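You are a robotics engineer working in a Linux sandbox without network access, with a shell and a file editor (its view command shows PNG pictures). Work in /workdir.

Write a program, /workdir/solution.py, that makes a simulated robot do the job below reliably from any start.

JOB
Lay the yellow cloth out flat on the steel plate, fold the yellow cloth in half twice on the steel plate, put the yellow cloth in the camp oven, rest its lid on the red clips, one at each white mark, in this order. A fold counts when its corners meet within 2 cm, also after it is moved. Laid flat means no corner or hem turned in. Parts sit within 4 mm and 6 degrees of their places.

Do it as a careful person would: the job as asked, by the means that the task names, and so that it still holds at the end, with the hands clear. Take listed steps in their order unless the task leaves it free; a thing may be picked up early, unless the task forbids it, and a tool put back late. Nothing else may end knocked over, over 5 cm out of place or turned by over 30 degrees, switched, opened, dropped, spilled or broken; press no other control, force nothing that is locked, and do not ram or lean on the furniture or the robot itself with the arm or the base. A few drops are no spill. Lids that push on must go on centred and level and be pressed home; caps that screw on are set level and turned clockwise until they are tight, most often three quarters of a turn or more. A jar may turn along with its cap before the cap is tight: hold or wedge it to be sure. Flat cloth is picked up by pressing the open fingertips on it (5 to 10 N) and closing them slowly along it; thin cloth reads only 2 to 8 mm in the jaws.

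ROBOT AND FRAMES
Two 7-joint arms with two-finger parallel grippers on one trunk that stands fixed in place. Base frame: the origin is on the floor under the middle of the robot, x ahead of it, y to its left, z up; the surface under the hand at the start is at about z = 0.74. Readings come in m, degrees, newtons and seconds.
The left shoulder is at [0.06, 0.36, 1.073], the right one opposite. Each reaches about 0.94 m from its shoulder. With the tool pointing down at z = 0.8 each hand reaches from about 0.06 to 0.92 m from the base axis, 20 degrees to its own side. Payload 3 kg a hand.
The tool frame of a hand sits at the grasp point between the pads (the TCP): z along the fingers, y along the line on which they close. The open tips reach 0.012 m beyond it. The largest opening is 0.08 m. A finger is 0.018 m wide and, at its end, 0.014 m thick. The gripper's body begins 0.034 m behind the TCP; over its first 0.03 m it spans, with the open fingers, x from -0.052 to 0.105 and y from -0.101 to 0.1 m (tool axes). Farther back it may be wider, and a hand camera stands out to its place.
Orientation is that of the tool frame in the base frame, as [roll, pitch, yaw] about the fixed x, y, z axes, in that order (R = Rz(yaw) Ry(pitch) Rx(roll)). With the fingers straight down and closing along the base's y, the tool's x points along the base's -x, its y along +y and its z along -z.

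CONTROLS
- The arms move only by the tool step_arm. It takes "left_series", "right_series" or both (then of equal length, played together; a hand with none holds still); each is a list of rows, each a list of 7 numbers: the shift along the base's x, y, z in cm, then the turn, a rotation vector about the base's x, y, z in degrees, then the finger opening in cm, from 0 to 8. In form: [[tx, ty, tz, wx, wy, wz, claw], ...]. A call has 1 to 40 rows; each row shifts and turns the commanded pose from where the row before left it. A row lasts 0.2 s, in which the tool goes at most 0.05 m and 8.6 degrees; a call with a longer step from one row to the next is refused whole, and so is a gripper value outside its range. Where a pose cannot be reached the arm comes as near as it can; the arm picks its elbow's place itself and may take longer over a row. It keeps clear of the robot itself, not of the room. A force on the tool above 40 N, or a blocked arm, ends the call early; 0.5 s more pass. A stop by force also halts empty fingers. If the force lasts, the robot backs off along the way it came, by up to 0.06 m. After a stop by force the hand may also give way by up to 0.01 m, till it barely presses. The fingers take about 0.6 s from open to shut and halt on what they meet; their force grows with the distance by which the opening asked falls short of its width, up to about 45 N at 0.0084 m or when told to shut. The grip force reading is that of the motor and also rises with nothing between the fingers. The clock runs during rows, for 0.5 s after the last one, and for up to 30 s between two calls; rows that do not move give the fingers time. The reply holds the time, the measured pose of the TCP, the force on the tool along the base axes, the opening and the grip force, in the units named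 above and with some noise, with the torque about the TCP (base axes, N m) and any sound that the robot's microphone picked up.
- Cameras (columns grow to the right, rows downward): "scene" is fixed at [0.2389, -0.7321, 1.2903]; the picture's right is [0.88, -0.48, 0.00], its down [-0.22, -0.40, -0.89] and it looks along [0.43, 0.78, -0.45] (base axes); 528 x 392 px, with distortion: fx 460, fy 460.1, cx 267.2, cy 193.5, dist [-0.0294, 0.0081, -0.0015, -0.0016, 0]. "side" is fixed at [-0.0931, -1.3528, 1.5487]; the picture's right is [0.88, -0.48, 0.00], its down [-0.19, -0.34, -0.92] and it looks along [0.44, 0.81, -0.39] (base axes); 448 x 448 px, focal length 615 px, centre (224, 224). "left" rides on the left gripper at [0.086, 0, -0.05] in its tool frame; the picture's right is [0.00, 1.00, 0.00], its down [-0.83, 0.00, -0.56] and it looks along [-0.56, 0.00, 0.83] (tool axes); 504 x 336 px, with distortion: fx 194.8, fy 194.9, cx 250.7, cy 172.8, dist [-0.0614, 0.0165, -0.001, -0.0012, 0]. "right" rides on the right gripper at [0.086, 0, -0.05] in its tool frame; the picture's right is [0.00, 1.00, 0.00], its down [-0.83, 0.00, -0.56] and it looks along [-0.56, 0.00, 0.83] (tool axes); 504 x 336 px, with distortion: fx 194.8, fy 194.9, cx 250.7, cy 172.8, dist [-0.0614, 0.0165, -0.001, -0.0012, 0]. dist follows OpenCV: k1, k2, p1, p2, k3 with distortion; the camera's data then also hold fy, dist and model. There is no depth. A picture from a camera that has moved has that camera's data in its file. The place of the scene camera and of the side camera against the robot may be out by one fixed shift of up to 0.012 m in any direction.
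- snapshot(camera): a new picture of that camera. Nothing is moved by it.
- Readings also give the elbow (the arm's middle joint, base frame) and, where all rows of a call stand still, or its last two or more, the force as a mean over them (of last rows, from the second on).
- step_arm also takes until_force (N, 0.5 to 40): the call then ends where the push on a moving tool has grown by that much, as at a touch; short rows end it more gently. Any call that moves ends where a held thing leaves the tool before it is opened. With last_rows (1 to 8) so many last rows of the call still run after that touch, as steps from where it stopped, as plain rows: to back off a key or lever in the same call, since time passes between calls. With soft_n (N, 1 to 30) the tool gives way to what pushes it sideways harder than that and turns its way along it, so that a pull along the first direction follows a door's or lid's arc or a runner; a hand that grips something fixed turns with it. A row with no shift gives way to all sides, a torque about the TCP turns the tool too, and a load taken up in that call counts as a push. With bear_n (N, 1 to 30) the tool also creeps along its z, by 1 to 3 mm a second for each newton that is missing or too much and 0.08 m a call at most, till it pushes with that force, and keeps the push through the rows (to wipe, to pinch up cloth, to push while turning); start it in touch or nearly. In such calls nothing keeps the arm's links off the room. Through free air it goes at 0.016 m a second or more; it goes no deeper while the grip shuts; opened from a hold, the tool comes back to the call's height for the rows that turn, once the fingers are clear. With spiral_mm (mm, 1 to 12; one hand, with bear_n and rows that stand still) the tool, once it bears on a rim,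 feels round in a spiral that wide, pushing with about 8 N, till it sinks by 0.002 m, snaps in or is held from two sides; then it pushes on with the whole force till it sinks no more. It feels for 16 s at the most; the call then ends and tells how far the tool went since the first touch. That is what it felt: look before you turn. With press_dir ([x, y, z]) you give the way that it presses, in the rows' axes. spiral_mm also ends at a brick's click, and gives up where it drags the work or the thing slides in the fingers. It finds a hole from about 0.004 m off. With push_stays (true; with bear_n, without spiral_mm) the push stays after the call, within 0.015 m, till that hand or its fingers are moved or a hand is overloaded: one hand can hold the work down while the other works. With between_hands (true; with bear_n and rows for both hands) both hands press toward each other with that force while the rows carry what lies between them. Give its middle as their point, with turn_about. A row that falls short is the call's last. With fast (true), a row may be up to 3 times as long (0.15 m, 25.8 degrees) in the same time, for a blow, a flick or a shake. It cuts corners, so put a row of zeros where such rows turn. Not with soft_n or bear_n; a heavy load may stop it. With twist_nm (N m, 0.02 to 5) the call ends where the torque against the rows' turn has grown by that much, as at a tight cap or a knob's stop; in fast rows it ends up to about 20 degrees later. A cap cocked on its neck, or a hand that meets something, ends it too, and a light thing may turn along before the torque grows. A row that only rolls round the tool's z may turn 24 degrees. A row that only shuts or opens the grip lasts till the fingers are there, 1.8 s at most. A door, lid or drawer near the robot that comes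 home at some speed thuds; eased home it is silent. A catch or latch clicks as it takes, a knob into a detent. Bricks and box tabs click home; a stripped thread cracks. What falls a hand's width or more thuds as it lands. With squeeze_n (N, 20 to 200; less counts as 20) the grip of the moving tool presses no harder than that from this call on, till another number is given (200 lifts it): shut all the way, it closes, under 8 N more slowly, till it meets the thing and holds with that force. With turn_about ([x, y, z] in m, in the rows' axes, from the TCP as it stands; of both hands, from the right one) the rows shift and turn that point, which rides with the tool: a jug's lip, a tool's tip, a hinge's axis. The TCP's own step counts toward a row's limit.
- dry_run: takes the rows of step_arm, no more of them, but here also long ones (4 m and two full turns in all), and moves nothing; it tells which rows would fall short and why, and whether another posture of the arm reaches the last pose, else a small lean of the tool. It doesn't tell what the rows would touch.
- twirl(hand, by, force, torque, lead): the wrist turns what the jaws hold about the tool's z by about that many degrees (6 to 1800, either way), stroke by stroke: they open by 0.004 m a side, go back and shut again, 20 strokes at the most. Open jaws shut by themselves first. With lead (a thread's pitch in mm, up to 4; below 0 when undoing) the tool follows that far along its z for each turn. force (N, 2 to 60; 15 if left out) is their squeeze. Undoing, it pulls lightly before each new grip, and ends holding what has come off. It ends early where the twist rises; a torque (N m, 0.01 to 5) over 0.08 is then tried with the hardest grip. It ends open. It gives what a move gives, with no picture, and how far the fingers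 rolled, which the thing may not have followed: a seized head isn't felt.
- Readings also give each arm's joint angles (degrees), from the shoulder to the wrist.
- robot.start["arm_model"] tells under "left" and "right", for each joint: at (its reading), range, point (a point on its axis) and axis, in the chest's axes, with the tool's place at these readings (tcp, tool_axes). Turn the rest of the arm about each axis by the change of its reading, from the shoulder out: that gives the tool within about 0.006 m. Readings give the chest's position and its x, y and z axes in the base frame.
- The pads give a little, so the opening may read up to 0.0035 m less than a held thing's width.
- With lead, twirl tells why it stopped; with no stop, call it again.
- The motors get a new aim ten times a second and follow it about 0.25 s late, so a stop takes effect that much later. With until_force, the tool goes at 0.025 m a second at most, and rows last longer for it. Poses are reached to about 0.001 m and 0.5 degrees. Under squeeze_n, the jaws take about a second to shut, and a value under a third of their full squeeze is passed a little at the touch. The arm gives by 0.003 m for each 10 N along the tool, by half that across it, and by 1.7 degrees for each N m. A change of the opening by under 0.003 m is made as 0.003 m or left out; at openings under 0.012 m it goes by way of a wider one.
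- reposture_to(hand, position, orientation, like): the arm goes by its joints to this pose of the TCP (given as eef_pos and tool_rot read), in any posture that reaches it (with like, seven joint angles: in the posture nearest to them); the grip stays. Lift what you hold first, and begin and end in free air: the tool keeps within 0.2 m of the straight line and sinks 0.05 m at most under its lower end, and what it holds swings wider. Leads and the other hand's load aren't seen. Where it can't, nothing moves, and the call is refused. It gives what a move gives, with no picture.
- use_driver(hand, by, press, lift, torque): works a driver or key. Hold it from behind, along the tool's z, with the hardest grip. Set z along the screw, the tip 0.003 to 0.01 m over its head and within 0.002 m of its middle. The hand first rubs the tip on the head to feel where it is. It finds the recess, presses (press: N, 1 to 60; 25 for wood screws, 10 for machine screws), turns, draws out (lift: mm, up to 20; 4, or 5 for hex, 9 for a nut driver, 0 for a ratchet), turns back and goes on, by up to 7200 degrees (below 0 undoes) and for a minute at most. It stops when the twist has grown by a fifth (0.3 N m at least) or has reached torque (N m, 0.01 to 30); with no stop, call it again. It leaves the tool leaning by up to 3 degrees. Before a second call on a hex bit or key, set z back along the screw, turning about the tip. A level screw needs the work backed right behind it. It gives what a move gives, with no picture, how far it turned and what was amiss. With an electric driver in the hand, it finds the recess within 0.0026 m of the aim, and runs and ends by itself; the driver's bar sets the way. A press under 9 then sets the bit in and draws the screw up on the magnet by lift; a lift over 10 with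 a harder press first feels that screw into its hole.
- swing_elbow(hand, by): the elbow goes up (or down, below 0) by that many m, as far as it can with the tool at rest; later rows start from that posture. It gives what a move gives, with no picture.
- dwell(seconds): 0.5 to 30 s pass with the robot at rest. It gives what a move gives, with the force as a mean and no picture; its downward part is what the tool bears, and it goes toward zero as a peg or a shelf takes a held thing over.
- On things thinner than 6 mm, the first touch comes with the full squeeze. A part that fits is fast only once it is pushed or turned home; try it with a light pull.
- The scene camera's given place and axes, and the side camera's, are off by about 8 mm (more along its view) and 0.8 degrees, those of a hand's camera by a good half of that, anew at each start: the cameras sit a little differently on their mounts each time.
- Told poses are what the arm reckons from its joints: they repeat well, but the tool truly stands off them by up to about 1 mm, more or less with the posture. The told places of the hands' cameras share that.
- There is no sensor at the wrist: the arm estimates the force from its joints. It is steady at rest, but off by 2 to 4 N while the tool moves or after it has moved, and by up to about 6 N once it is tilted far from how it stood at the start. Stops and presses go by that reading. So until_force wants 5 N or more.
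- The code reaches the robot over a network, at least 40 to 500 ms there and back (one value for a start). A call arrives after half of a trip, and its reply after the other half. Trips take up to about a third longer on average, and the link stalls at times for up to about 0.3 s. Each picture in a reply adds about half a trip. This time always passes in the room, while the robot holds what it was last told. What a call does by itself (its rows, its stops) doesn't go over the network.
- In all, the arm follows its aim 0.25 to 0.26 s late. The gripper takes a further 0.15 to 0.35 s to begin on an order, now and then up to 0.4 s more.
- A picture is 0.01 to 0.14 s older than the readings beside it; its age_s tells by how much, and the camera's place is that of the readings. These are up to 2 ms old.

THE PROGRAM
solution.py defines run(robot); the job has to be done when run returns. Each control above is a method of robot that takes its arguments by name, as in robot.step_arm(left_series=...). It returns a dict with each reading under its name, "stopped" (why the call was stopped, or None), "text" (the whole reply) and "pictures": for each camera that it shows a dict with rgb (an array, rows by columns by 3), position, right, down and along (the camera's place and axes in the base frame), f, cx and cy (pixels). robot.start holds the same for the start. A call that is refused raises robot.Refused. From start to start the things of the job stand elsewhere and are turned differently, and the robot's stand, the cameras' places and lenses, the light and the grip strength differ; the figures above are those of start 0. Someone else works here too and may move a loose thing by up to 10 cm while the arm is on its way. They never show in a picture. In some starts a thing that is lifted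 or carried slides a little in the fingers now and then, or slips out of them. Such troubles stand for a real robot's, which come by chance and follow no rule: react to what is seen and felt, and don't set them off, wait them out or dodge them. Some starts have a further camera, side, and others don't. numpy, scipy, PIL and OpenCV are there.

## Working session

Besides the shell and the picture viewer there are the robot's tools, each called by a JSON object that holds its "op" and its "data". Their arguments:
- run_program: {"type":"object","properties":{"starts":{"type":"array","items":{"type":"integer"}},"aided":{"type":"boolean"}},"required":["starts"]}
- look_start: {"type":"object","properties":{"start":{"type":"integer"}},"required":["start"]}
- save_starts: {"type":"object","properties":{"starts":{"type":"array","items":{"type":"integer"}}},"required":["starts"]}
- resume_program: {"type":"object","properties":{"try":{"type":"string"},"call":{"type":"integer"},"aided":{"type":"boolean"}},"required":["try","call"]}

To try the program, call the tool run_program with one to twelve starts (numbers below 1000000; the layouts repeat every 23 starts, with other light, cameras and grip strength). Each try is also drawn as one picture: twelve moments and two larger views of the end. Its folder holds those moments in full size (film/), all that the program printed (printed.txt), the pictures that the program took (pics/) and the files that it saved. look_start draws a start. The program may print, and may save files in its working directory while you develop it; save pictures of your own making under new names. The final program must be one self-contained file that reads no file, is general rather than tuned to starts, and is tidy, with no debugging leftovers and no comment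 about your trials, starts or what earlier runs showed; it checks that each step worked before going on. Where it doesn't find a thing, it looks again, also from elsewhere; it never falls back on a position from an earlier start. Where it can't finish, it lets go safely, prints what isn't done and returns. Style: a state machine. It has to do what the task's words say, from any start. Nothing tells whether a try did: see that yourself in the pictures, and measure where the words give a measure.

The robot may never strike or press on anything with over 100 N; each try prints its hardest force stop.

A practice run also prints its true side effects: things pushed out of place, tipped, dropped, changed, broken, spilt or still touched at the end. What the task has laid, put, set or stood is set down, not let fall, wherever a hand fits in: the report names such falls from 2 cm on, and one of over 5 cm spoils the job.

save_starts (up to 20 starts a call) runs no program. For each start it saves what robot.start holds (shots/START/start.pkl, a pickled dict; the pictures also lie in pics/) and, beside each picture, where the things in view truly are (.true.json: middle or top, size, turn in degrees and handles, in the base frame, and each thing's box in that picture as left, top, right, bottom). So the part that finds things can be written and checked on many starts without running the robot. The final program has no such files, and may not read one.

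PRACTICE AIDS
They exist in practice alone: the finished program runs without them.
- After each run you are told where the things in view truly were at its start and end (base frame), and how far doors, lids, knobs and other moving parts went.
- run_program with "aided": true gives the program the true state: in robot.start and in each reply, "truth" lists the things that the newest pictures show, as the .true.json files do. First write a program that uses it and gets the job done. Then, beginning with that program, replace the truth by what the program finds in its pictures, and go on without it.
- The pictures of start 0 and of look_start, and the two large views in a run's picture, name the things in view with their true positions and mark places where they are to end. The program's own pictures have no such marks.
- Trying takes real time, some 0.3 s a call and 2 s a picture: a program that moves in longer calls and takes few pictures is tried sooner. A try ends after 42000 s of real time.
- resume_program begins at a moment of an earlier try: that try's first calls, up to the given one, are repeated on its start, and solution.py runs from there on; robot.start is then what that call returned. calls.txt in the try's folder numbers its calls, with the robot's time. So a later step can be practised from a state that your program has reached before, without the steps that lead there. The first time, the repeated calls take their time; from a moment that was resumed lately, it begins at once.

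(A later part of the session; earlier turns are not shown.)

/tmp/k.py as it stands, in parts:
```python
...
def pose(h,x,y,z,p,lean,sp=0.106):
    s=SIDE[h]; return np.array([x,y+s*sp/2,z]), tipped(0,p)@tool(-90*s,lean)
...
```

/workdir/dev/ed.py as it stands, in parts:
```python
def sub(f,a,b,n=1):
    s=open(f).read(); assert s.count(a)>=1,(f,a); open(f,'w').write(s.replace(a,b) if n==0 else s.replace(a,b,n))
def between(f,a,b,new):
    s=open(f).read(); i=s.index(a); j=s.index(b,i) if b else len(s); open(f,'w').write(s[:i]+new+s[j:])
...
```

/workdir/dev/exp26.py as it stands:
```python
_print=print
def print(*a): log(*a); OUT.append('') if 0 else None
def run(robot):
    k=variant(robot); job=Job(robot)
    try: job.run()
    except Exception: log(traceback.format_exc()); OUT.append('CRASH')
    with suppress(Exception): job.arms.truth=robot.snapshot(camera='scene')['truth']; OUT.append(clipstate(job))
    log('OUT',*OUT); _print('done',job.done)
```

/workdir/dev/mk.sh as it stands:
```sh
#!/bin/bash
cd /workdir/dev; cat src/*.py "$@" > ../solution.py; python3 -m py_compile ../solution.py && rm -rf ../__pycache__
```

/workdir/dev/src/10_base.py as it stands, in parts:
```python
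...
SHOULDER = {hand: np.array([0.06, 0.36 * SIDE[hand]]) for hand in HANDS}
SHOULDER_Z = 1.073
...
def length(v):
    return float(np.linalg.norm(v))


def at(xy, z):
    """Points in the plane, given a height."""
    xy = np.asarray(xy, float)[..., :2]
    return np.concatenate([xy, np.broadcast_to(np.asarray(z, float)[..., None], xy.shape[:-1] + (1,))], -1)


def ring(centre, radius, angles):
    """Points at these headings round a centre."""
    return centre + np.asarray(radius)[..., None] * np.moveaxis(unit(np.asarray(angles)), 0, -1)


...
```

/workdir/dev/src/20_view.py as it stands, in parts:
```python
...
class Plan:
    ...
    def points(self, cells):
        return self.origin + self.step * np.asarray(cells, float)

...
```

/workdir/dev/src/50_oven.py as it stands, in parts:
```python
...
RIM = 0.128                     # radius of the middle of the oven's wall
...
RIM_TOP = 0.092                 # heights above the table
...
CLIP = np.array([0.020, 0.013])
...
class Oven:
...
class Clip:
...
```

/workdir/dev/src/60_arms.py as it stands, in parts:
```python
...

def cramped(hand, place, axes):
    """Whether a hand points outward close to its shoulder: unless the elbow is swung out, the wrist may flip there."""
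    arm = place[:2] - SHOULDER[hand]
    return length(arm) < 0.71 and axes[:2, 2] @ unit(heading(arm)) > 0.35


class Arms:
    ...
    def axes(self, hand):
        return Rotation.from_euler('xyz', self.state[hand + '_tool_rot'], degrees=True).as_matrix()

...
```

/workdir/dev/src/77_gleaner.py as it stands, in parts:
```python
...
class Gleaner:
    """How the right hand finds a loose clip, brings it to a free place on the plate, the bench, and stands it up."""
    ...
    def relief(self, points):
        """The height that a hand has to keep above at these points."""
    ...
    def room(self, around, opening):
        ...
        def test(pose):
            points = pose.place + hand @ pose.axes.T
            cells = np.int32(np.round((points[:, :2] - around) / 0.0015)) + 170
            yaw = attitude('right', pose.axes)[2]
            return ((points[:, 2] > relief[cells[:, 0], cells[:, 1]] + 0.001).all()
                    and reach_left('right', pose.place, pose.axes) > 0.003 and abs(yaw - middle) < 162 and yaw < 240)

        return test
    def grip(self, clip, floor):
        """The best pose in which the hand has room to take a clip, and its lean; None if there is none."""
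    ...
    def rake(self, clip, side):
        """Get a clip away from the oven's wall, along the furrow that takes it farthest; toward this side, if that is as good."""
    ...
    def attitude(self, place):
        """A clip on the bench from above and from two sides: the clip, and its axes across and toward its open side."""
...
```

View /workdir/runs/145_start200/film.png

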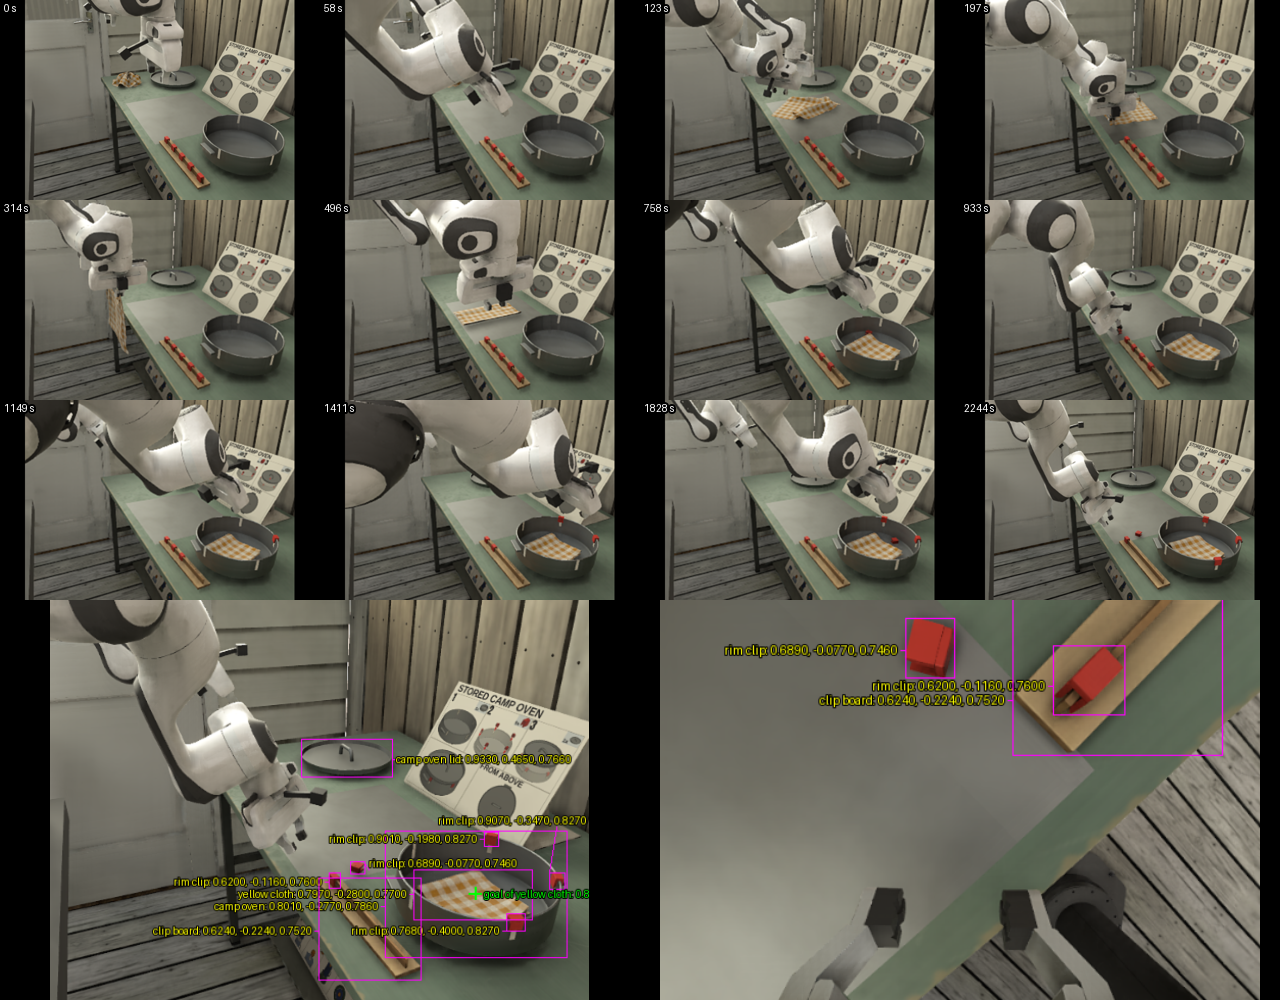

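```bash
cd /workdir/dev; cat t_rake.py; cat t_grip.py; cat ed.py; grep -n 'reach_left' src/*.py | cut -c1-170
```

```text
import lib,time
from lib import *
class Stop(Exception): pass
R=[]
def LOGRAKE(c,n): R[:]=[c,n]; raise Stop
lib.LOGRAKE=LOGRAKE
class P: z=0.74
class F: arms=None
class V:
    def sample(s,p): return np.zeros((1,3))
g=Gleaner(F,P); g.oven=Oven(np.array([0.80,-0.23]),-100); g.rail=(np.array([0.597,-0.22]),np.array([0,1.0])); g.view=V()
for taken in ([1,1,1,1,1],[0,1,1,0,0]):
    g.taken=np.array(taken,bool)
    for a in range(0,360,12):
        t=time.time()
        try: g.rake(Clip(ring(g.oven.centre,0.112,a),0,CLIP),1)
        except Stop: print(a,R[0][0],R[0][2],R[0][3],'n',R[1],end=' | ')
        except Trouble: print(a,'NONE',end=' | ')
    print('%.2f'%(time.time()-t))
for r in (0.08,0.085,0.09,0.095,0.1):
    t=time.time(); print(r,''.join('x' if g.grip(Clip(ring(g.oven.centre,r,a),20,CLIP),0.766) else '.' for a in range(0,360,20)),'%.1f'%((time.time()-t)/18))
exec(open('lib.py').read())
import time
class P: z=0.74; brink=-0.22
class Fi: arms=None
g=Gleaner(Fi,P); g.oven=Oven(np.array([0.808,-0.25]),-102); g.rail=(np.array([0.61,-0.22]),np.array([0,1.0]))
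for a in range(0,360,30):
    out=[]
    for r in (0.07,0.085,0.093,0.1,0.14,0.15,0.17,0.19,0.21):
        p=ring(g.oven.centre,r,a); t=time.time(); G=g.grip(Clip(p,20,CLIP),float(g.floor(p)))
        out.append('   --   ' if G is None else '%4.0f/%3d'%(attitude('right',G[0].axes)[2],G[1]))
    print('%3d'%a,*out,'%.1fs'%(time.time()-t))
def sub(f,a,b,n=1):
    s=open(f).read(); assert s.count(a)>=1,(f,a); open(f,'w').write(s.replace(a,b) if n==0 else s.replace(a,b,n))
def between(f,a,b,new):
    s=open(f).read(); i=s.index(a); j=s.index(b,i) if b else len(s); open(f,'w').write(s[:i]+new+s[j:])
B='src/10_base.py'; C='src/40_cloth.py'; O='src/50_oven.py'; A='src/60_arms.py'; L='src/70_laundry.py'; F='src/75_fitter.py'; J='src/80_job.py'
src/60_arms.py:19:def reach_left(hand, place, axes):
src/60_arms.py:115:            return next((spot for spot in spots if reach_left(hand, spot, axes) > 0.01), spots[-1])
src/77_gleaner.py:102:                    and reach_left('right', pose.place, pose.axes) > 0.003 and abs(yaw - middle) < 162 and yaw < 240)
```

```bash
cd /workdir/dev; cat src/75_fitter.py
```

```text
# ---------------------------------------------------------------- handling the oven, the clips and the lid

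CAMERA = np.array([0.086, 0.0, -0.05])      # a hand camera's place in its tool frame
CLOSE_UP = 0.125                # the camera's height over a clip or its place
OVERVIEW = 0.24                 # and over the oven or the lid


def leaning(toward):
    """Fingers swung toward a heading, which adds reach and points the camera straight down."""
    return tool(toward + 180, -30)


class Fitter:
    """What the hands do to the oven, the clips and the lid.

    A part and its place are looked at from like poses, so that the camera's errors cancel.
    """

    def __init__(self, arms, plate):
        self.arms, self.z = arms, plate.z

    def viewpoint(self, hand, xy, z, toward, opening=None):
        """The pose that puts the camera at this place, or as near to it as the arm reaches."""
        arm, axes = xy - SHOULDER[hand], leaning(toward)
        camera = at(SHOULDER[hand] + arm * min(1.0, (0.89 if z < self.z + 0.24 else 0.84) / length(arm)), z)
        return Pose(camera - axes @ CAMERA, axes, opening)

    def look_down(self, hand, xy, z, toward=0.0, opening=None):
        pose = self.viewpoint(hand, xy, z, toward, opening)
        shift = pose.place - self.arms.tcp(hand)
        if length(shift[:2]) > 0.15 or abs(shift[2]) > 0.07 or np.trace(pose.axes.T @ self.arms.axes(hand)) < 2.9:
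            self.arms.fly(hand, Pose(at(pose.place, max(pose.place[2], self.z + 0.17)), pose.axes, opening))
        self.arms.arrive({hand: pose})
        return self.arms.look(hand)

    def see_round(self, hand, around, radius, z, back=0.0):
        """A view of a round edge from above its middle, or from so far back; and where that middle is."""
        for _ in range(3):
            view = self.look_down(hand, around - [back, 0], z + OVERVIEW, opening=None if self.arms.holds(hand) else 8)
            around, last = vote_circle(view, around, 0.16, radius, z), around
            if length(around - last) < 0.025:
                break
        return view, around

    def see_oven(self, around, yaw=None, back=0.055):
        """The oven, and the view in which it was found."""
        view, around = self.see_round('right', around, RIM - WALL / 2, self.z + RIM_TOP, back)
        return find_oven(view, around, self.z, yaw), view

    def see_lid(self, hand, around, z):
        return find_lid(*self.see_round(hand, around, LID - WALL, z + LID_EDGE), z)

    def draw_oven(self, oven, shift, turn):
        """Pinch the oven's wall and draw it along; taken beside the line of pull, it turns by itself."""
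        arms, side = self.arms, heading(shift) - np.degrees(np.arcsin(np.clip(0.06 * np.radians(turn) / length(shift), -0.7, 0.7)))

        def way(share, height, opening=None):
            angle = side + share * turn
            return {'right': Pose(at(ring(oven.centre + share * shift, RIM, angle), self.z + RIM_TOP + height), tool(angle - 90), opening)}

        arms.travel(way(0, 0.07, 3))
        arms.arrive(way(0, 0.025))
        if arms.move(way(0, 0.001), step=0.004, until_force=10):
            raise Trouble('the fingers met the rim of the oven')
        try:
            arms.work(('right',), [0, 0])
            if not 0.002 < arms.width('right') < 0.01:
                raise Trouble('the wall of the oven is not in the fingers')
            arms.move(way(1, 0.001), step=0.004, turn=2)
        finally:
            arms.work(('right',), [3, 3])
        arms.rise(('right',), self.z + RIM_TOP + 0.06)

    def clip_grip(self, xy, toward, z):
        """The pose whose fingertips stand on a rail or rim of height z, at the two ends of a clip at xy."""
        axes = leaning(toward)
        return Pose(at(xy - 0.0025 * unit(toward), z) - TIP * axes[:, 2], axes)

    def see_clip(self, place, top, toward):
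        """A clip from straight above, followed a little way if it is not quite at this place."""
        for _ in range(3):
            view = self.look_down('right', place, top + CLOSE_UP, toward, 3.2)
            seen = [clip for clip in find_clips(view, place, 0.035, top) if clip.size[0] > CLIP[0] - 0.003]
            if not seen:
                break
            if length(seen[0].place - place) < 0.008:
                return seen[0]
            place = seen[0].place
        raise Slipped('the clip is not where it should be')

    def take_clip(self, clip, seat, toward):
        """Lift a clip by its ends off what it sits on; returns how far ahead of and above the intended grip it is held."""
        arms = self.arms
        LOGCLIP(self, clip)
        toward += wrap(clip.yaw + 90 - toward, 180)
        arms.move({'right': self.clip_grip(clip.place, toward, seat + 0.03)})
        arms.arrive({'right': self.clip_grip(clip.place, toward, seat + 0.009)}, within=0.0006, step=0.02)
        if arms.move({'right': Pose(arms.tcp('right') - 0.0078 * UP)}, step=0.003, until_force=12):
            raise Trouble('the fingers met the clip too soon')
        arms.work(('right',), [0, 0, 0])
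        self.check_clip()
        grip = arms.tcp('right') - self.clip_grip(clip.place, toward, seat).place
        arms.move({'right': Pose(arms.tcp('right') + 0.022 * UP)}, step=0.006)
        self.check_clip()
        return grip[:2] @ unit(toward), grip[2]

    def check_clip(self):
        if abs(self.arms.width('right') - CLIP[0] + 0.001) > 0.003:
            raise Slipped('the clip is not in the fingers')

    def facing(self, oven, mark):
        """The heading, inward or outward, that the right hand leans to at a mark."""
        reach = heading(ring(oven.centre, RIM, mark) - SHOULDER['right']) - 25
        return reach + wrap(mark - reach, 180)

    def see_mark(self, oven, mark):
        """Carry the held clip to a mark; returns the middle of the rim there."""
        arms, seat = self.arms, self.z + RIM_TOP
        pose = self.viewpoint('right', ring(oven.centre, RIM - 0.014, mark), seat + CLIP_BACK + CLOSE_UP, self.facing(oven, mark))
        arms.carry('right', pose)
        place = spot_mark(arms.look('right'), ring(oven.centre, RIM - WALL / 2, mark), mark, seat)
        LOGMARK(self, place, mark)
        return place

    def set_clip(self, place, seat, toward, grip):
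        """Lower the held clip onto the rim, feeling for its slot, and let go once it is borne."""
        arms = self.arms
        for offset in (0, 0.8, -0.8, 1.6, -1.6, 2.4, -2.4, 3.2, -3.2):
            self.check_clip()
            aim = self.clip_grip(place + (grip[0] + offset / 1000) * unit(toward), toward, seat + grip[1])
            arms.arrive({'right': Pose(aim.place + 0.022 * UP, aim.axes)}, within=0.0005, step=0.02)
            borne = arms.move({'right': Pose(arms.tcp('right') - 0.031 * UP)}, step=0.003, until_force=8)
            short = arms.tcp('right')[2] - aim.place[2]
            if borne and abs(short) < 0.006:
                break
            arms.move({'right': Pose(at(arms.tcp('right'), aim.place[2] + 0.024))}, step=0.01)
            if short < 0:
                raise Trouble('there is no rim under the clip')
        else:
            raise Trouble('the clip does not go over the rim')
        OUT.append('%.0f' % (offset * 10))
        arms.work(('right',), [3.2, 3.2])
        arms.move({'right': Pose(arms.tcp('right') + 0.03 * UP)}, step=0.012)

    def draw_lid(self, lid, goal):
        """Hook the left fingertips behind the lid's raised edge and draw it along the table."""
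        arms, way = self.arms, unit(heading(goal - lid.centre))
        lean = np.interp(length(lid.centre - SHOULDER['left']), (0.9, 0.95), (30, 40))
        axes = tool(heading(lid.centre - SHOULDER['left']) + 180, -lean)

        def tips(xy, height):
            return {'left': Pose(at(xy, self.z + height) - TIP * axes[:, 2], axes, 0)}

        hook, low = lid.centre + (LID - 0.029) * way, LID_TOP + 0.008
        arms.travel(tips(hook + 0.03 * way, 0.1))
        arms.arrive(tips(hook, 0.04))
        if arms.move(tips(hook, low), step=0.004, until_force=10):
            raise Trouble('the fingers met the lid too soon')
        arms.move(tips(goal + (LID - 0.015) * way, low), step=0.008)
        arms.move(tips(goal + (LID - 0.025) * way, 0.03), tips(goal + (LID - 0.025) * way, 0.1), step=0.02)

    def lid_grip(self, hand, lid, height=0.0, opening=None):
        yaw = -90 * SIDE[hand] + wrap(lid.yaw + 90 * SIDE[hand], 180)
        return {hand: Pose(at(lid.centre, lid.z + HANDLE - 0.004 + height), tool(yaw), opening)}

    def take_lid(self, hand, lid):
        arms = self.arms
        arms.travel(self.lid_grip(hand, lid, 0.07, 5))
        arms.arrive(self.lid_grip(hand, lid, 0.035), within=0.001)
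        if arms.move(self.lid_grip(hand, lid), step=0.005, until_force=10):
            raise Trouble('the fingers met the lid too soon')
        arms.work((hand,), [0, 0, 0])
        self.check_lid(hand)

    def carry_lid(self, hand, goal):
        """Take the held lid to where the Lid goal says and lower it; returns how far above that it comes to rest."""
        arms, now, aim = self.arms, self.arms.tcp(hand), self.lid_grip(hand, goal, 0.013)[hand]
        yaw = attitude(hand, arms.axes(hand))[2]
        axes = tool(yaw + wrap(goal.yaw - yaw, 180))
        high = max(now[2], aim.place[2] - 0.013)
        high += 0.025 if high > self.z + LID_SEAT else 0.015
        arms.move({hand: Pose(at(now, high))}, step=0.008)
        arms.move({hand: Pose(at(aim.place, high), axes)}, step=0.02, turn=5)
        arms.arrive({hand: Pose(aim.place, axes)}, within=0.001, step=0.006)
        self.check_lid(hand)
        arms.move({hand: Pose(arms.tcp(hand) - 0.02 * UP)}, step=0.002, until_force=8)
        return arms.tcp(hand)[2] - aim.place[2] + 0.013

    def leave_lid(self, hand):
        self.arms.work((hand,), [2, 3, 4, 5])
        self.arms.move({hand: Pose(self.arms.tcp(hand) + 0.06 * UP)}, step=0.02)

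    def check_lid(self, hand):
        if not 0.008 < self.arms.width(hand) < 0.016:
            raise Slipped('the handle of the lid is not in the fingers')
```

```bash
cd /workdir/dev; cp -r src src_old7; python3 - <<'E'
from ed import *
G='src/77_gleaner.py'
between(A,'def reach_left','def cramped','''def wrist(hand, place, axes):
    """Where the forearm ends at this pose: behind the tool and off its axis toward the shoulder."""
    flange = place - 0.21 * axes[:, 2]
    aside = axes[:, :2] @ axes[:, :2].T @ (at(SHOULDER[hand], SHOULDER_Z) - flange)
    return flange + 0.088 * aside / length(aside)


def reach_left(hand, place, axes):
    """How much farther the arm could stretch at this pose."""
    return 0.719 - length(wrist(hand, place, axes) - at(SHOULDER[hand], SHOULDER_Z))


''')
sub(G,'''            yaw = attitude('right', pose.axes)[2]
            return ((points[:, 2] > relief[cells[:, 0], cells[:, 1]] + 0.001).all()
''','''            yaw = attitude('right', pose.axes)[2]
            x, y, z = wrist('right', pose.place, pose.axes) - at(self.oven.centre, self.z + RIM_TOP)
            return ((points[:, 2] > relief[cells[:, 0], cells[:, 1]] + 0.001).all() and np.hypot(np.hypot(x, y) - RIM, z) > 0.088
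''')
E
cat lib.py | head -8; cat > t_map.py <<'E'
import lib,time,sys
from lib import *
class Stop(Exception): pass
R=[]
def LOGRAKE(c,n): R[:]=[c,n]; raise Stop
lib.LOGRAKE=LOGRAKE
class P: z=0.74
class F: arms=None
class V:
    def sample(s,p): return np.zeros((1,3))
g=Gleaner(F,P); g.rail=(np.array([0.6,-0.22]),np.array([0,1.0])); g.view=V(); g.taken=np.array([0,1,1,0,0],bool)
for c in ((0.801,-0.277),(0.795,-0.2)):
  g.oven=Oven(np.array(c),-104); print(c)
  for r in (0.05,0.06,0.07,0.08,0.085,0.09):
    out=[]
    for a in range(-80,81,20):
        G=g.grip(Clip(ring(g.oven.centre,r,a),20,CLIP),0.765); out.append('   --   ' if G is None else '%4.0f/%3d'%(attitude('right',G[0].axes)[2],G[1]))
    print(r,*out)
  for r in (0.112,0.1,0.09):
    for a in range(-80,81,20):
        try: g.rake(Clip(ring(g.oven.centre,r,a),0,CLIP),1)
        except Stop: print(a,R[0][0],R[0][2],R[0][3],'n',R[1],end=' | ')
        except Trouble: print(a,'NONE',end=' | ')
    print()
E
python3 t_map.py
```

```text
import glob, pickle, json, sys
exec(''.join(open(f).read() for f in sorted(glob.glob('/workdir/dev/src/*.py'))))
def LOGRIM(*a): pass
def oldview(path, mount=np.zeros(6)):
    o=pickle.load(open(path,'rb')); h,c=list(o['pictures'].items())[0]; s=o['state']
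    v=View(c,np.array(s[h+'_eef_pos']),Rotation.from_euler('xyz',s[h+'_tool_rot'],degrees=True).as_matrix(),s[h+'_grip_width'],mount,np.array([0.1,0,4.5]))
    v.rgb=c['rgb']; v.truth=o.get('truth',[]); v.hand=h; v.tcp=np.array(s[h+'_eef_pos']); v.R=Rotation.from_euler('xyz',s[h+'_tool_rot'],degrees=True).as_matrix(); return v
def rgbplan(v,plan):
(0.801, -0.277)
0.05  -70/  0  -70/  0  110/-30  190/-30   20/ 15   20/  0   20/ 15   40/ 15  100/ 20
0.06  110/-15  110/-15  120/-35  170/-15  200/-30   20/ 10  200/-30  220/-35  -80/-35
0.07  110/-30  110/-30  130/-30  170/-30  190/-30   20/ 20  210/-30  230/-30   80/ 10
0.08  100/-30  120/-25  140/-25  160/-25  180/-25  200/-30  220/-25   60/ 20   80/ 20
0.085  100/-35  120/-30  140/-30  160/-30  180/-30  200/-30  220/-30   60/ 20   80/ 20
0.09  100/-35  120/-35  140/-35  160/-30  180/-30  200/-30  220/-35    --       --   
-80 1 35 0.0025 n 9 | -60 1 41 0.0025 n 9 | -40 1 35 0.009 n 10 | -20 1 38 0.009 n 9 | 0 1 35 0.0025 n 10 | 20 1 35 0.0025 n 10 | 40 1 41 0.009 n 10 | 60 1 35 0.009 n 10 | 80 1 38 0.0025 n 8 | 
-80 1 38 0.0025 n 6 | -60 1 38 0.0025 n 6 | -40 1 38 0.0025 n 6 | -20 1 38 0.0025 n 6 | 0 1 38 0.0025 n 5 | 20 1 38 0.0025 n 6 | 40 1 38 0.0025 n 6 | 60 1 38 0.0025 n 6 | 80 1 38 0.0025 n 6 | 
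-80 1 38 0.0025 n 4 | -60 1 38 0.0025 n 4 | -40 1 38 0.0025 n 4 | -20 1 38 0.0025 n 4 | 0 1 38 0.0025 n 4 | 20 1 38 0.0025 n 4 | 40 1 38 0.0025 n 4 | 60 1 38 0.0025 n 4 | 80 1 38 0.0025 n 4 | 
(0.795, -0.2)
0.05  -70/  0  -70/  0  110/-30  190/-30   20/ 15   20/  5   20/ 15   40/ 15  100/ 20
0.06  110/-15  110/-15  120/-35  170/-15  200/-30   20/ 10  200/-30   50/ 15  -80/-35
0.07  110/-30  110/-30  130/-30  170/-30  190/-30   20/ 20  210/-30  230/-30   80/ 10
0.08  100/-30  120/-25  140/-25  160/-25  180/-25  200/-30  220/-25   60/ 20   80/ 20
0.085  100/-35  120/-30  140/-30  160/-30  180/-30  200/-30  220/-30   60/ 20   80/ 20
0.09  100/-35  120/-35  140/-35  160/-35  180/-30  200/-30  220/-30    --       --   
-80 1 35 0.0025 n 9 | -60 1 41 0.0025 n 10 | -40 1 35 0.009 n 10 | -20 1 38 0.009 n 9 | 0 1 35 0.0025 n 10 | 20 1 41 0.0025 n 10 | 40 1 41 0.009 n 10 | 60 1 35 0.009 n 10 | 80 1 38 0.0025 n 8 | 
-80 1 38 0.0025 n 6 | -60 1 38 0.0025 n 6 | -40 1 38 0.0025 n 6 | -20 1 38 0.0025 n 6 | 0 1 38 0.0025 n 5 | 20 1 38 0.0025 n 6 | 40 1 38 0.0025 n 6 | 60 1 38 0.0025 n 6 | 80 1 38 0.0025 n 6 | 
-80 1 38 0.0025 n 4 | -60 1 38 0.0025 n 4 | -40 1 38 0.0025 n 4 | -20 1 38 0.0025 n 4 | 0 1 38 0.0025 n 4 | 20 1 38 0.0025 n 4 | 40 1 38 0.0025 n 4 | 60 1 38 0.0025 n 4 | 80 1 38 0.0025 n 4 | 
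```

```bash
cd /workdir/dev; ./mk.sh tail0.py exp26.py
```

```text
(no output)
```

{"op": "run_program", "data": {"starts": [316,317,318,319,320,321,322,323,324,325,326,327], "aided": true}}

```text
start 316: the program ran to its end; ended at 969 s after 610 calls; force stops 0; side effects: none; picture: runs/146_start316/film.png
truly, at the start (base frame, m): yellow cloth middle [0.676, 0.537, 0.759], its own corners [[0.672, 0.545, 0.741], [0.682, 0.451, 0.746], [0.697, 0.455, 0.763], [0.602, 0.611, 0.741]], 29% lying open; steel plate top [0.765, 0.085, 0.74], turned -90.0 degrees; oven top [0.828, -0.233, 0.766], turned -83.0 degrees; camp oven middle [0.828, -0.233, 0.786], turned -83.0 degrees; rim clip middle [0.603, -0.116, 0.76], turned -84.0 degrees; rim clip middle [0.609, -0.17, 0.76], turned -84.0 degrees; rim clip middle [0.615, -0.223, 0.76], turned -84.0 degrees; rim clip middle [0.621, -0.277, 0.76], turned -84.0 degrees; rim clip middle [0.627, -0.331, 0.76], turned -84.0 degrees; camp oven lid middle [0.952, 0.46, 0.766], turned -106.0 degrees; clip board middle [0.615, -0.223, 0.752], turned -84.0 degrees
truly, at the end (base frame, m): yellow cloth middle [0.794, -0.248, 0.77], its own corners [[0.766, -0.336, 0.767], [0.771, -0.336, 0.768], [0.761, -0.333, 0.769], [0.759, -0.331, 0.773]], 27% lying open; steel plate top [0.765, 0.085, 0.74], turned -90.0 degrees; camp oven middle [0.798, -0.24, 0.786], turned -102.0 degrees; rim clip middle [0.671, -0.252, 0.827], turned -84.0 degrees; rim clip middle [0.746, -0.123, 0.827], turned -156.0 degrees; rim clip middle [0.772, -0.365, 0.827], turned 168.0 degrees; rim clip middle [0.894, -0.155, 0.827], turned -48.0 degrees; rim clip middle [0.909, -0.303, 0.827], turned -121.0 degrees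; camp oven lid middle [0.799, -0.24, 0.855], turned -102.0 degrees; clip board middle [0.615, -0.223, 0.752], turned -84.0 degrees
done 6

start 317: the program ran to its end; ended at 2883 s after 1714 calls; force stops 0; side effects: none; picture: runs/146_start317/film.png
truly, at the start (base frame, m): yellow cloth middle [0.676, 0.537, 0.759], its own corners [[0.672, 0.545, 0.741], [0.682, 0.451, 0.746], [0.697, 0.455, 0.763], [0.602, 0.611, 0.741]], 29% lying open; steel plate top [0.765, 0.085, 0.74], turned -90.0 degrees; oven top [0.819, -0.227, 0.766], turned -99.0 degrees; camp oven middle [0.819, -0.227, 0.786], turned -99.0 degrees; rim clip middle [0.599, -0.128, 0.76], turned -90.0 degrees; rim clip middle [0.598, -0.182, 0.76], turned -90.0 degrees; rim clip middle [0.598, -0.236, 0.76], turned -90.0 degrees; rim clip middle [0.598, -0.29, 0.76], turned -90.0 degrees; rim clip middle [0.598, -0.344, 0.76], turned -90.0 degrees; camp oven lid middle [0.933, 0.456, 0.766], turned -83.0 degrees; clip board middle [0.598, -0.236, 0.752], turned -90.0 degrees
truly, at the end (base frame, m): yellow cloth middle [0.801, -0.237, 0.771], its own corners [[0.769, -0.328, 0.767], [0.755, -0.304, 0.775], [0.779, -0.322, 0.781], [0.768, -0.326, 0.771]], 27% lying open; steel plate top [0.765, 0.085, 0.74], turned -90.0 degrees; camp oven middle [0.804, -0.228, 0.786], turned -99.0 degrees; rim clip middle [0.678, -0.249, 0.827], turned -81.0 degrees; rim clip middle [0.746, -0.114, 0.827], turned -152.0 degrees; rim clip middle [0.784, -0.353, 0.827], turned 171.0 degrees; rim clip middle [0.895, -0.138, 0.827], turned -46.0 degrees; rim clip middle [0.918, -0.285, 0.827], turned -116.0 degrees; camp oven lid middle [0.803, -0.227, 0.855], turned -99.0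 degrees; clip board middle [0.598, -0.236, 0.752], turned -90.0 degrees
done 6

start 318: the program ran to its end; ended at 1116 s after 693 calls; force stops 0; side effects: none; picture: runs/146_start318/film.png
truly, at the start (base frame, m): yellow cloth middle [0.676, 0.537, 0.759], its own corners [[0.672, 0.545, 0.741], [0.682, 0.451, 0.746], [0.697, 0.455, 0.763], [0.602, 0.611, 0.741]], 29% lying open; steel plate top [0.765, 0.085, 0.74], turned -90.0 degrees; oven top [0.843, -0.197, 0.766], turned -85.0 degrees; camp oven middle [0.843, -0.197, 0.786], turned -85.0 degrees; rim clip middle [0.621, -0.13, 0.76], turned -96.0 degrees; rim clip middle [0.615, -0.184, 0.76], turned -96.0 degrees; rim clip middle [0.609, -0.238, 0.76], turned -96.0 degrees; rim clip middle [0.603, -0.291, 0.76], turned -96.0 degrees; rim clip middle [0.597, -0.345, 0.76], turned -96.0 degrees; camp oven lid middle [0.91, 0.46, 0.766], turned -97.0 degrees; clip board middle [0.609, -0.238, 0.752], turned -96.0 degrees
truly, at the end (base frame, m): yellow cloth middle [0.807, -0.218, 0.77], its own corners [[0.78, -0.305, 0.772], [0.787, -0.305, 0.77], [0.787, -0.31, 0.768], [0.784, -0.31, 0.767]], 27% lying open; steel plate top [0.765, 0.085, 0.74], turned -90.0 degrees; oven top [0.809, -0.207, 0.766], turned -100.0 degrees; camp oven middle [0.809, -0.207, 0.786], turned -100.0 degrees; rim clip middle [0.682, -0.225, 0.827], turned -82.0 degrees; rim clip middle [0.753, -0.092, 0.827], turned -154.0 degrees; rim clip middle [0.788, -0.333, 0.827], turned 171.0 degrees; rim clip middle [0.901, -0.119, 0.827], turned -46.0 degrees; rim clip middle [0.922, -0.267, 0.827], turned -117.0 degrees; camp oven lid middle [0.81, -0.208, 0.855], turned -100.0 degrees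; clip board middle [0.609, -0.238, 0.752], turned -96.0 degrees
done 6

start 319: the program ran to its end; ended at 1004 s after 642 calls; force stops 0; side effects: none; picture: runs/146_start319/film.png
truly, at the start (base frame, m): yellow cloth middle [0.676, 0.537, 0.759], its own corners [[0.672, 0.545, 0.741], [0.682, 0.451, 0.746], [0.697, 0.455, 0.763], [0.602, 0.611, 0.741]], 29% lying open; steel plate top [0.765, 0.085, 0.74], turned -90.0 degrees; oven top [0.816, -0.201, 0.766], turned -81.0 degrees; camp oven middle [0.816, -0.201, 0.786], turned -81.0 degrees; rim clip middle [0.605, -0.128, 0.76], turned -89.0 degrees; rim clip middle [0.605, -0.182, 0.76], turned -89.0 degrees; rim clip middle [0.606, -0.236, 0.76], turned -89.0 degrees; rim clip middle [0.607, -0.29, 0.76], turned -89.0 degrees; rim clip middle [0.608, -0.344, 0.76], turned -89.0 degrees; camp oven lid middle [0.924, 0.456, 0.766], turned -86.0 degrees; clip board middle [0.606, -0.236, 0.752], turned -89.0 degrees
truly, at the end (base frame, m): yellow cloth middle [0.78, -0.209, 0.771], its own corners [[0.756, -0.295, 0.768], [0.751, -0.296, 0.771], [0.746, -0.297, 0.772], [0.751, -0.296, 0.767]], 27% lying open; steel plate top [0.765, 0.085, 0.74], turned -90.0 degrees; camp oven middle [0.787, -0.209, 0.786], turned -99.0 degrees; rim clip middle [0.661, -0.229, 0.827], turned -81.0 degrees; rim clip middle [0.728, -0.097, 0.827], turned -153.0 degrees; rim clip middle [0.766, -0.335, 0.827], turned 171.0 degrees; rim clip middle [0.876, -0.118, 0.827], turned -45.0 degrees; rim clip middle [0.901, -0.268, 0.827], turned -116.0 degrees; camp oven lid middle [0.787, -0.209, 0.855], turned -99.0 degrees; clip board middle [0.606, -0.236, 0.752], turned -89.0 degrees
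done 6

start 320: the program ran to its end; ended at 2118 s after 1305 calls; force stops 0; side effects: none; picture: runs/146_start320/film.png
truly, at the start (base frame, m): yellow cloth middle [0.676, 0.537, 0.759], its own corners [[0.672, 0.545, 0.741], [0.682, 0.451, 0.746], [0.697, 0.455, 0.763], [0.602, 0.611, 0.741]], 29% lying open; steel plate top [0.765, 0.085, 0.74], turned -90.0 degrees; oven top [0.805, -0.227, 0.766], turned -91.0 degrees; camp oven middle [0.805, -0.227, 0.786], turned -91.0 degrees; rim clip middle [0.615, -0.127, 0.76], turned -93.0 degrees; rim clip middle [0.612, -0.181, 0.76], turned -93.0 degrees; rim clip middle [0.609, -0.235, 0.76], turned -93.0 degrees; rim clip middle [0.607, -0.289, 0.76], turned -93.0 degrees; rim clip middle [0.604, -0.343, 0.76], turned -93.0 degrees; camp oven lid middle [0.949, 0.467, 0.766], turned -82.0 degrees; clip board middle [0.609, -0.235, 0.752], turned -93.0 degrees
truly, at the end (base frame, m): yellow cloth middle [0.787, -0.235, 0.77], its own corners [[0.764, -0.325, 0.77], [0.759, -0.321, 0.767], [0.755, -0.321, 0.777], [0.758, -0.322, 0.77]], 27% lying open; steel plate top [0.765, 0.085, 0.74], turned -90.0 degrees; camp oven middle [0.793, -0.231, 0.786], turned -101.0 degrees; rim clip middle [0.665, -0.245, 0.827], turned -83.0 degrees; rim clip middle [0.768, -0.357, 0.827], turned 169.0 degrees; camp oven lid middle [0.792, -0.232, 0.855], turned -101.0 degrees; clip board middle [0.609, -0.235, 0.752], turned -93.0 degrees
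done 6

start 321: the program ran to its end; ended at 987 s after 529 calls; force stops 0; side effects: none; picture: runs/146_start321/film.png
truly, at the start (base frame, m): yellow cloth middle [0.676, 0.537, 0.759], its own corners [[0.672, 0.545, 0.741], [0.682, 0.451, 0.746], [0.697, 0.455, 0.763], [0.602, 0.611, 0.741]], 29% lying open; steel plate top [0.765, 0.085, 0.74], turned -90.0 degrees; oven top [0.825, -0.282, 0.766], turned -104.0 degrees; camp oven middle [0.825, -0.282, 0.786], turned -104.0 degrees; rim clip middle [0.597, -0.129, 0.76], turned -90.0 degrees; rim clip middle [0.597, -0.183, 0.76], turned -90.0 degrees; rim clip middle [0.597, -0.237, 0.76], turned -90.0 degrees; rim clip middle [0.597, -0.291, 0.76], turned -90.0 degrees; rim clip middle [0.597, -0.345, 0.76], turned -90.0 degrees; camp oven lid middle [0.906, 0.435, 0.766], turned -86.0 degrees; clip board middle [0.597, -0.237, 0.752], turned -90.0 degrees
truly, at the end (base frame, m): yellow cloth middle [0.807, -0.284, 0.771], its own corners [[0.773, -0.37, 0.769], [0.784, -0.367, 0.77], [0.796, -0.374, 0.769], [0.771, -0.371, 0.768]], 27% lying open; steel plate top [0.765, 0.085, 0.74], turned -90.0 degrees; camp oven middle [0.811, -0.281, 0.786], turned -103.0 degrees; rim clip middle [0.684, -0.292, 0.827], turned -85.0 degrees; rim clip middle [0.762, -0.163, 0.827], turned -157.0 degrees; rim clip middle [0.782, -0.404, 0.827], turned 167.0 degrees; rim clip middle [0.908, -0.197, 0.827], turned -50.0 degrees; rim clip middle [0.921, -0.346, 0.827], turned -121.0 degrees; camp oven lid middle [0.812, -0.28, 0.855], turned -103.0 degrees; clip board middle [0.597, -0.237, 0.752], turned -90.0 degrees
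done 6

start 322: the program ran to its end; ended at 2790 s after 1542 calls; force stops 0; side effects: none; picture: runs/146_start322/film.png
truly, at the start (base frame, m): yellow cloth middle [0.676, 0.537, 0.759], its own corners [[0.671, 0.546, 0.741], [0.682, 0.451, 0.746], [0.697, 0.456, 0.763], [0.602, 0.611, 0.741]], 29% lying open; steel plate top [0.765, 0.085, 0.74], turned -90.0 degrees; oven top [0.825, -0.207, 0.766], turned -99.0 degrees; camp oven middle [0.825, -0.207, 0.786], turned -99.0 degrees; rim clip middle [0.591, -0.112, 0.76], turned -87.0 degrees; rim clip middle [0.594, -0.166, 0.76], turned -87.0 degrees; rim clip middle [0.597, -0.22, 0.76], turned -87.0 degrees; rim clip middle [0.6, -0.273, 0.76], turned -87.0 degrees; rim clip middle [0.603, -0.327, 0.76], turned -87.0 degrees; camp oven lid middle [0.945, 0.444, 0.766], turned -88.0 degrees; clip board middle [0.597, -0.22, 0.752], turned -87.0 degrees
truly, at the end (base frame, m): yellow cloth middle [0.795, -0.21, 0.771], its own corners [[0.774, -0.299, 0.772], [0.764, -0.298, 0.775], [0.761, -0.298, 0.779], [0.765, -0.295, 0.767]], 27% lying open; steel plate top [0.765, 0.085, 0.74], turned -90.0 degrees; oven top [0.801, -0.208, 0.766], turned -98.0 degrees; camp oven middle [0.801, -0.208, 0.786], turned -98.0 degrees; rim clip middle [0.675, -0.231, 0.827], turned -79.0 degrees; rim clip middle [0.741, -0.095, 0.827], turned -152.0 degrees; rim clip middle [0.784, -0.335, 0.827], turned 172.0 degrees; rim clip middle [0.889, -0.116, 0.827], turned -49.0 degrees; rim clip middle [0.916, -0.264, 0.827], turned -116.0 degrees; camp oven lid middle [0.8, -0.208, 0.855], turned -98.0 degrees; clip board middle [0.597, -0.22, 0.752], turned -87.0 degrees
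done 6

start 323: the program ran to its end; ended at 1124 s after 624 calls; force stops 0; side effects: none; picture: runs/146_start323/film.png
truly, at the start (base frame, m): yellow cloth middle [0.676, 0.537, 0.759], its own corners [[0.672, 0.545, 0.741], [0.682, 0.451, 0.746], [0.697, 0.455, 0.763], [0.602, 0.611, 0.741]], 29% lying open; steel plate top [0.765, 0.085, 0.74], turned -90.0 degrees; oven top [0.84, -0.272, 0.766], turned -82.0 degrees; camp oven middle [0.84, -0.272, 0.786], turned -82.0 degrees; rim clip middle [0.617, -0.126, 0.76], turned -93.0 degrees; rim clip middle [0.614, -0.18, 0.76], turned -93.0 degrees; rim clip middle [0.611, -0.234, 0.76], turned -93.0 degrees; rim clip middle [0.608, -0.288, 0.76], turned -93.0 degrees; rim clip middle [0.605, -0.342, 0.76], turned -93.0 degrees; camp oven lid middle [0.941, 0.435, 0.766], turned -87.0 degrees; clip board middle [0.611, -0.234, 0.752], turned -93.0 degrees
truly, at the end (base frame, m): yellow cloth middle [0.785, -0.345, 0.771], its own corners [[0.746, -0.427, 0.768], [0.742, -0.425, 0.771], [0.735, -0.424, 0.772], [0.739, -0.425, 0.767]], 27% lying open; steel plate top [0.765, 0.085, 0.74], turned -90.0 degrees; camp oven middle [0.79, -0.345, 0.786], turned -103.0 degrees; rim clip middle [0.663, -0.355, 0.827], turned -85.0 degrees; rim clip middle [0.74, -0.227, 0.827], turned -157.0 degrees; rim clip middle [0.762, -0.469, 0.827], turned 167.0 degrees; rim clip middle [0.887, -0.262, 0.827], turned -49.0 degrees; camp oven lid middle [0.79, -0.344, 0.855], turned -103.0 degrees; clip board middle [0.611, -0.234, 0.752], turned -93.0 degrees
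done 6

start 324: the program ran to its end; ended at 1028 s after 600 calls; force stops 0; side effects: none; picture: runs/146_start324/film.png
truly, at the start (base frame, m): yellow cloth middle [0.676, 0.537, 0.759], its own corners [[0.671, 0.546, 0.741], [0.682, 0.451, 0.746], [0.697, 0.456, 0.763], [0.602, 0.611, 0.741]], 29% lying open; steel plate top [0.765, 0.085, 0.74], turned -90.0 degrees; oven top [0.83, -0.287, 0.766], turned -94.0 degrees; camp oven middle [0.83, -0.287, 0.786], turned -94.0 degrees; rim clip middle [0.625, -0.119, 0.76], turned -92.0 degrees; rim clip middle [0.623, -0.173, 0.76], turned -92.0 degrees; rim clip middle [0.621, -0.227, 0.76], turned -92.0 degrees; rim clip middle [0.619, -0.281, 0.76], turned -92.0 degrees; rim clip middle [0.617, -0.335, 0.76], turned -92.0 degrees; camp oven lid middle [0.946, 0.441, 0.766], turned -89.0 degrees; clip board middle [0.621, -0.227, 0.752], turned -92.0 degrees
truly, at the end (base frame, m): yellow cloth middle [0.806, -0.295, 0.77], its own corners [[0.767, -0.378, 0.768], [0.767, -0.376, 0.773], [0.761, -0.375, 0.774], [0.765, -0.378, 0.767]], 27% lying open; steel plate top [0.765, 0.085, 0.74], turned -90.0 degrees; camp oven middle [0.812, -0.292, 0.786], turned -106.0 degrees; rim clip middle [0.684, -0.298, 0.827], turned -88.0 degrees; rim clip middle [0.767, -0.173, 0.827], turned -160.0 degrees; rim clip middle [0.776, -0.415, 0.827], turned 164.0 degrees; rim clip middle [0.913, -0.214, 0.827], turned -52.0 degrees; rim clip middle [0.917, -0.365, 0.827], turned -124.0 degrees; camp oven lid middle [0.812, -0.292, 0.855], turned -106.0 degrees; clip board middle [0.621, -0.227, 0.752], turned -92.0 degrees
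done 6

start 325: the program ran to its end; ended at 1088 s after 687 calls; force stops 0; side effects: none; picture: runs/146_start325/film.png
truly, at the start (base frame, m): yellow cloth middle [0.676, 0.537, 0.759], its own corners [[0.672, 0.545, 0.741], [0.682, 0.451, 0.746], [0.697, 0.455, 0.763], [0.602, 0.611, 0.741]], 29% lying open; steel plate top [0.765, 0.085, 0.74], turned -90.0 degrees; oven top [0.815, -0.189, 0.766], turned -97.0 degrees; camp oven middle [0.815, -0.189, 0.786], turned -97.0 degrees; rim clip middle [0.605, -0.123, 0.76], turned -89.0 degrees; rim clip middle [0.606, -0.177, 0.76], turned -89.0 degrees; rim clip middle [0.607, -0.231, 0.76], turned -89.0 degrees; rim clip middle [0.608, -0.285, 0.76], turned -89.0 degrees; rim clip middle [0.609, -0.339, 0.76], turned -89.0 degrees; camp oven lid middle [0.93, 0.452, 0.766], turned -105.0 degrees; clip board middle [0.607, -0.231, 0.752], turned -89.0 degrees
truly, at the end (base frame, m): yellow cloth middle [0.796, -0.2, 0.771], its own corners [[0.772, -0.289, 0.772], [0.764, -0.284, 0.773], [0.758, -0.283, 0.774], [0.767, -0.288, 0.767]], 27% lying open; steel plate top [0.765, 0.085, 0.74], turned -90.0 degrees; oven top [0.798, -0.192, 0.766], turned -97.0 degrees; camp oven middle [0.798, -0.192, 0.786], turned -97.0 degrees; rim clip middle [0.672, -0.218, 0.827], turned -79.0 degrees; rim clip middle [0.736, -0.08, 0.827], turned -151.0 degrees; rim clip middle [0.782, -0.319, 0.827], turned 173.0 degrees; rim clip middle [0.885, -0.1, 0.827], turned -43.0 degrees; rim clip middle [0.913, -0.247, 0.827], turned -115.0 degrees; camp oven lid middle [0.799, -0.192, 0.855], turned -97.0 degrees; clip board middle [0.607, -0.231, 0.752], turned -89.0 degrees
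done 6

start 326: the program ran to its end; ended at 1237 s after 693 calls; force stops 0; side effects: none; picture: runs/146_start326/film.png
truly, at the start (base frame, m): yellow cloth middle [0.676, 0.537, 0.759], its own corners [[0.672, 0.545, 0.741], [0.682, 0.451, 0.746], [0.697, 0.455, 0.763], [0.602, 0.611, 0.741]], 29% lying open; steel plate top [0.765, 0.085, 0.74], turned -90.0 degrees; oven top [0.817, -0.262, 0.766], turned -92.0 degrees; camp oven middle [0.817, -0.262, 0.786], turned -92.0 degrees; rim clip middle [0.608, -0.129, 0.76], turned -91.0 degrees; rim clip middle [0.607, -0.183, 0.76], turned -91.0 degrees; rim clip middle [0.606, -0.237, 0.76], turned -91.0 degrees; rim clip middle [0.605, -0.291, 0.76], turned -91.0 degrees; rim clip middle [0.604, -0.345, 0.76], turned -91.0 degrees; camp oven lid middle [0.921, 0.428, 0.766], turned -89.0 degrees; clip board middle [0.606, -0.237, 0.752], turned -91.0 degrees
truly, at the end (base frame, m): yellow cloth middle [0.793, -0.284, 0.77], its own corners [[0.757, -0.364, 0.772], [0.767, -0.366, 0.771], [0.768, -0.374, 0.769], [0.768, -0.374, 0.767]], 27% lying open; steel plate top [0.765, 0.085, 0.74], turned -90.0 degrees; oven top [0.801, -0.269, 0.766], turned -104.0 degrees; camp oven middle [0.801, -0.269, 0.786], turned -104.0 degrees; rim clip middle [0.673, -0.279, 0.827], turned -87.0 degrees; rim clip middle [0.753, -0.152, 0.827], turned -159.0 degrees; rim clip middle [0.77, -0.393, 0.827], turned 166.0 degrees; rim clip middle [0.9, -0.189, 0.827], turned -50.0 degrees; rim clip middle [0.908, -0.338, 0.827], turned -123.0 degrees; camp oven lid middle [0.801, -0.269, 0.855], turned -104.0 degrees; clip board middle [0.606, -0.237, 0.752], turned -91.0 degrees
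done 6

start 327: the program ran to its end; ended at 1459 s after 860 calls; force stops 0; side effects: none; picture: runs/146_start327/film.png
truly, at the start (base frame, m): yellow cloth middle [0.676, 0.537, 0.759], its own corners [[0.672, 0.545, 0.741], [0.682, 0.451, 0.746], [0.697, 0.455, 0.763], [0.602, 0.611, 0.741]], 29% lying open; steel plate top [0.765, 0.085, 0.74], turned -90.0 degrees; oven top [0.831, -0.255, 0.766], turned -93.0 degrees; camp oven middle [0.831, -0.255, 0.786], turned -93.0 degrees; rim clip middle [0.596, -0.112, 0.76], turned -91.0 degrees; rim clip middle [0.594, -0.166, 0.76], turned -91.0 degrees; rim clip middle [0.593, -0.22, 0.76], turned -91.0 degrees; rim clip middle [0.592, -0.274, 0.76], turned -91.0 degrees; rim clip middle [0.591, -0.328, 0.76], turned -91.0 degrees; camp oven lid middle [0.936, 0.443, 0.766], turned -82.0 degrees; clip board middle [0.593, -0.22, 0.752], turned -91.0 degrees
truly, at the end (base frame, m): yellow cloth middle [0.754, -0.318, 0.771], its own corners [[0.713, -0.403, 0.774], [0.716, -0.403, 0.769], [0.721, -0.402, 0.767], [0.713, -0.4, 0.767]], 27% lying open; steel plate top [0.765, 0.085, 0.74], turned -90.0 degrees; oven top [0.76, -0.318, 0.766], turned -106.0 degrees; camp oven middle [0.76, -0.318, 0.786], turned -106.0 degrees; rim clip middle [0.632, -0.324, 0.827], turned -88.0 degrees; rim clip middle [0.715, -0.199, 0.827], turned -160.0 degrees; rim clip middle [0.725, -0.441, 0.827], turned 164.0 degrees; rim clip middle [0.861, -0.24, 0.827], turned -51.0 degrees; rim clip middle [0.865, -0.39, 0.827], turned -124.0 degrees; camp oven lid middle [0.761, -0.317, 0.855], turned -106.0 degrees; clip board middle [0.594, -0.227, 0.752], turned -91.0 degrees
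done 6
```

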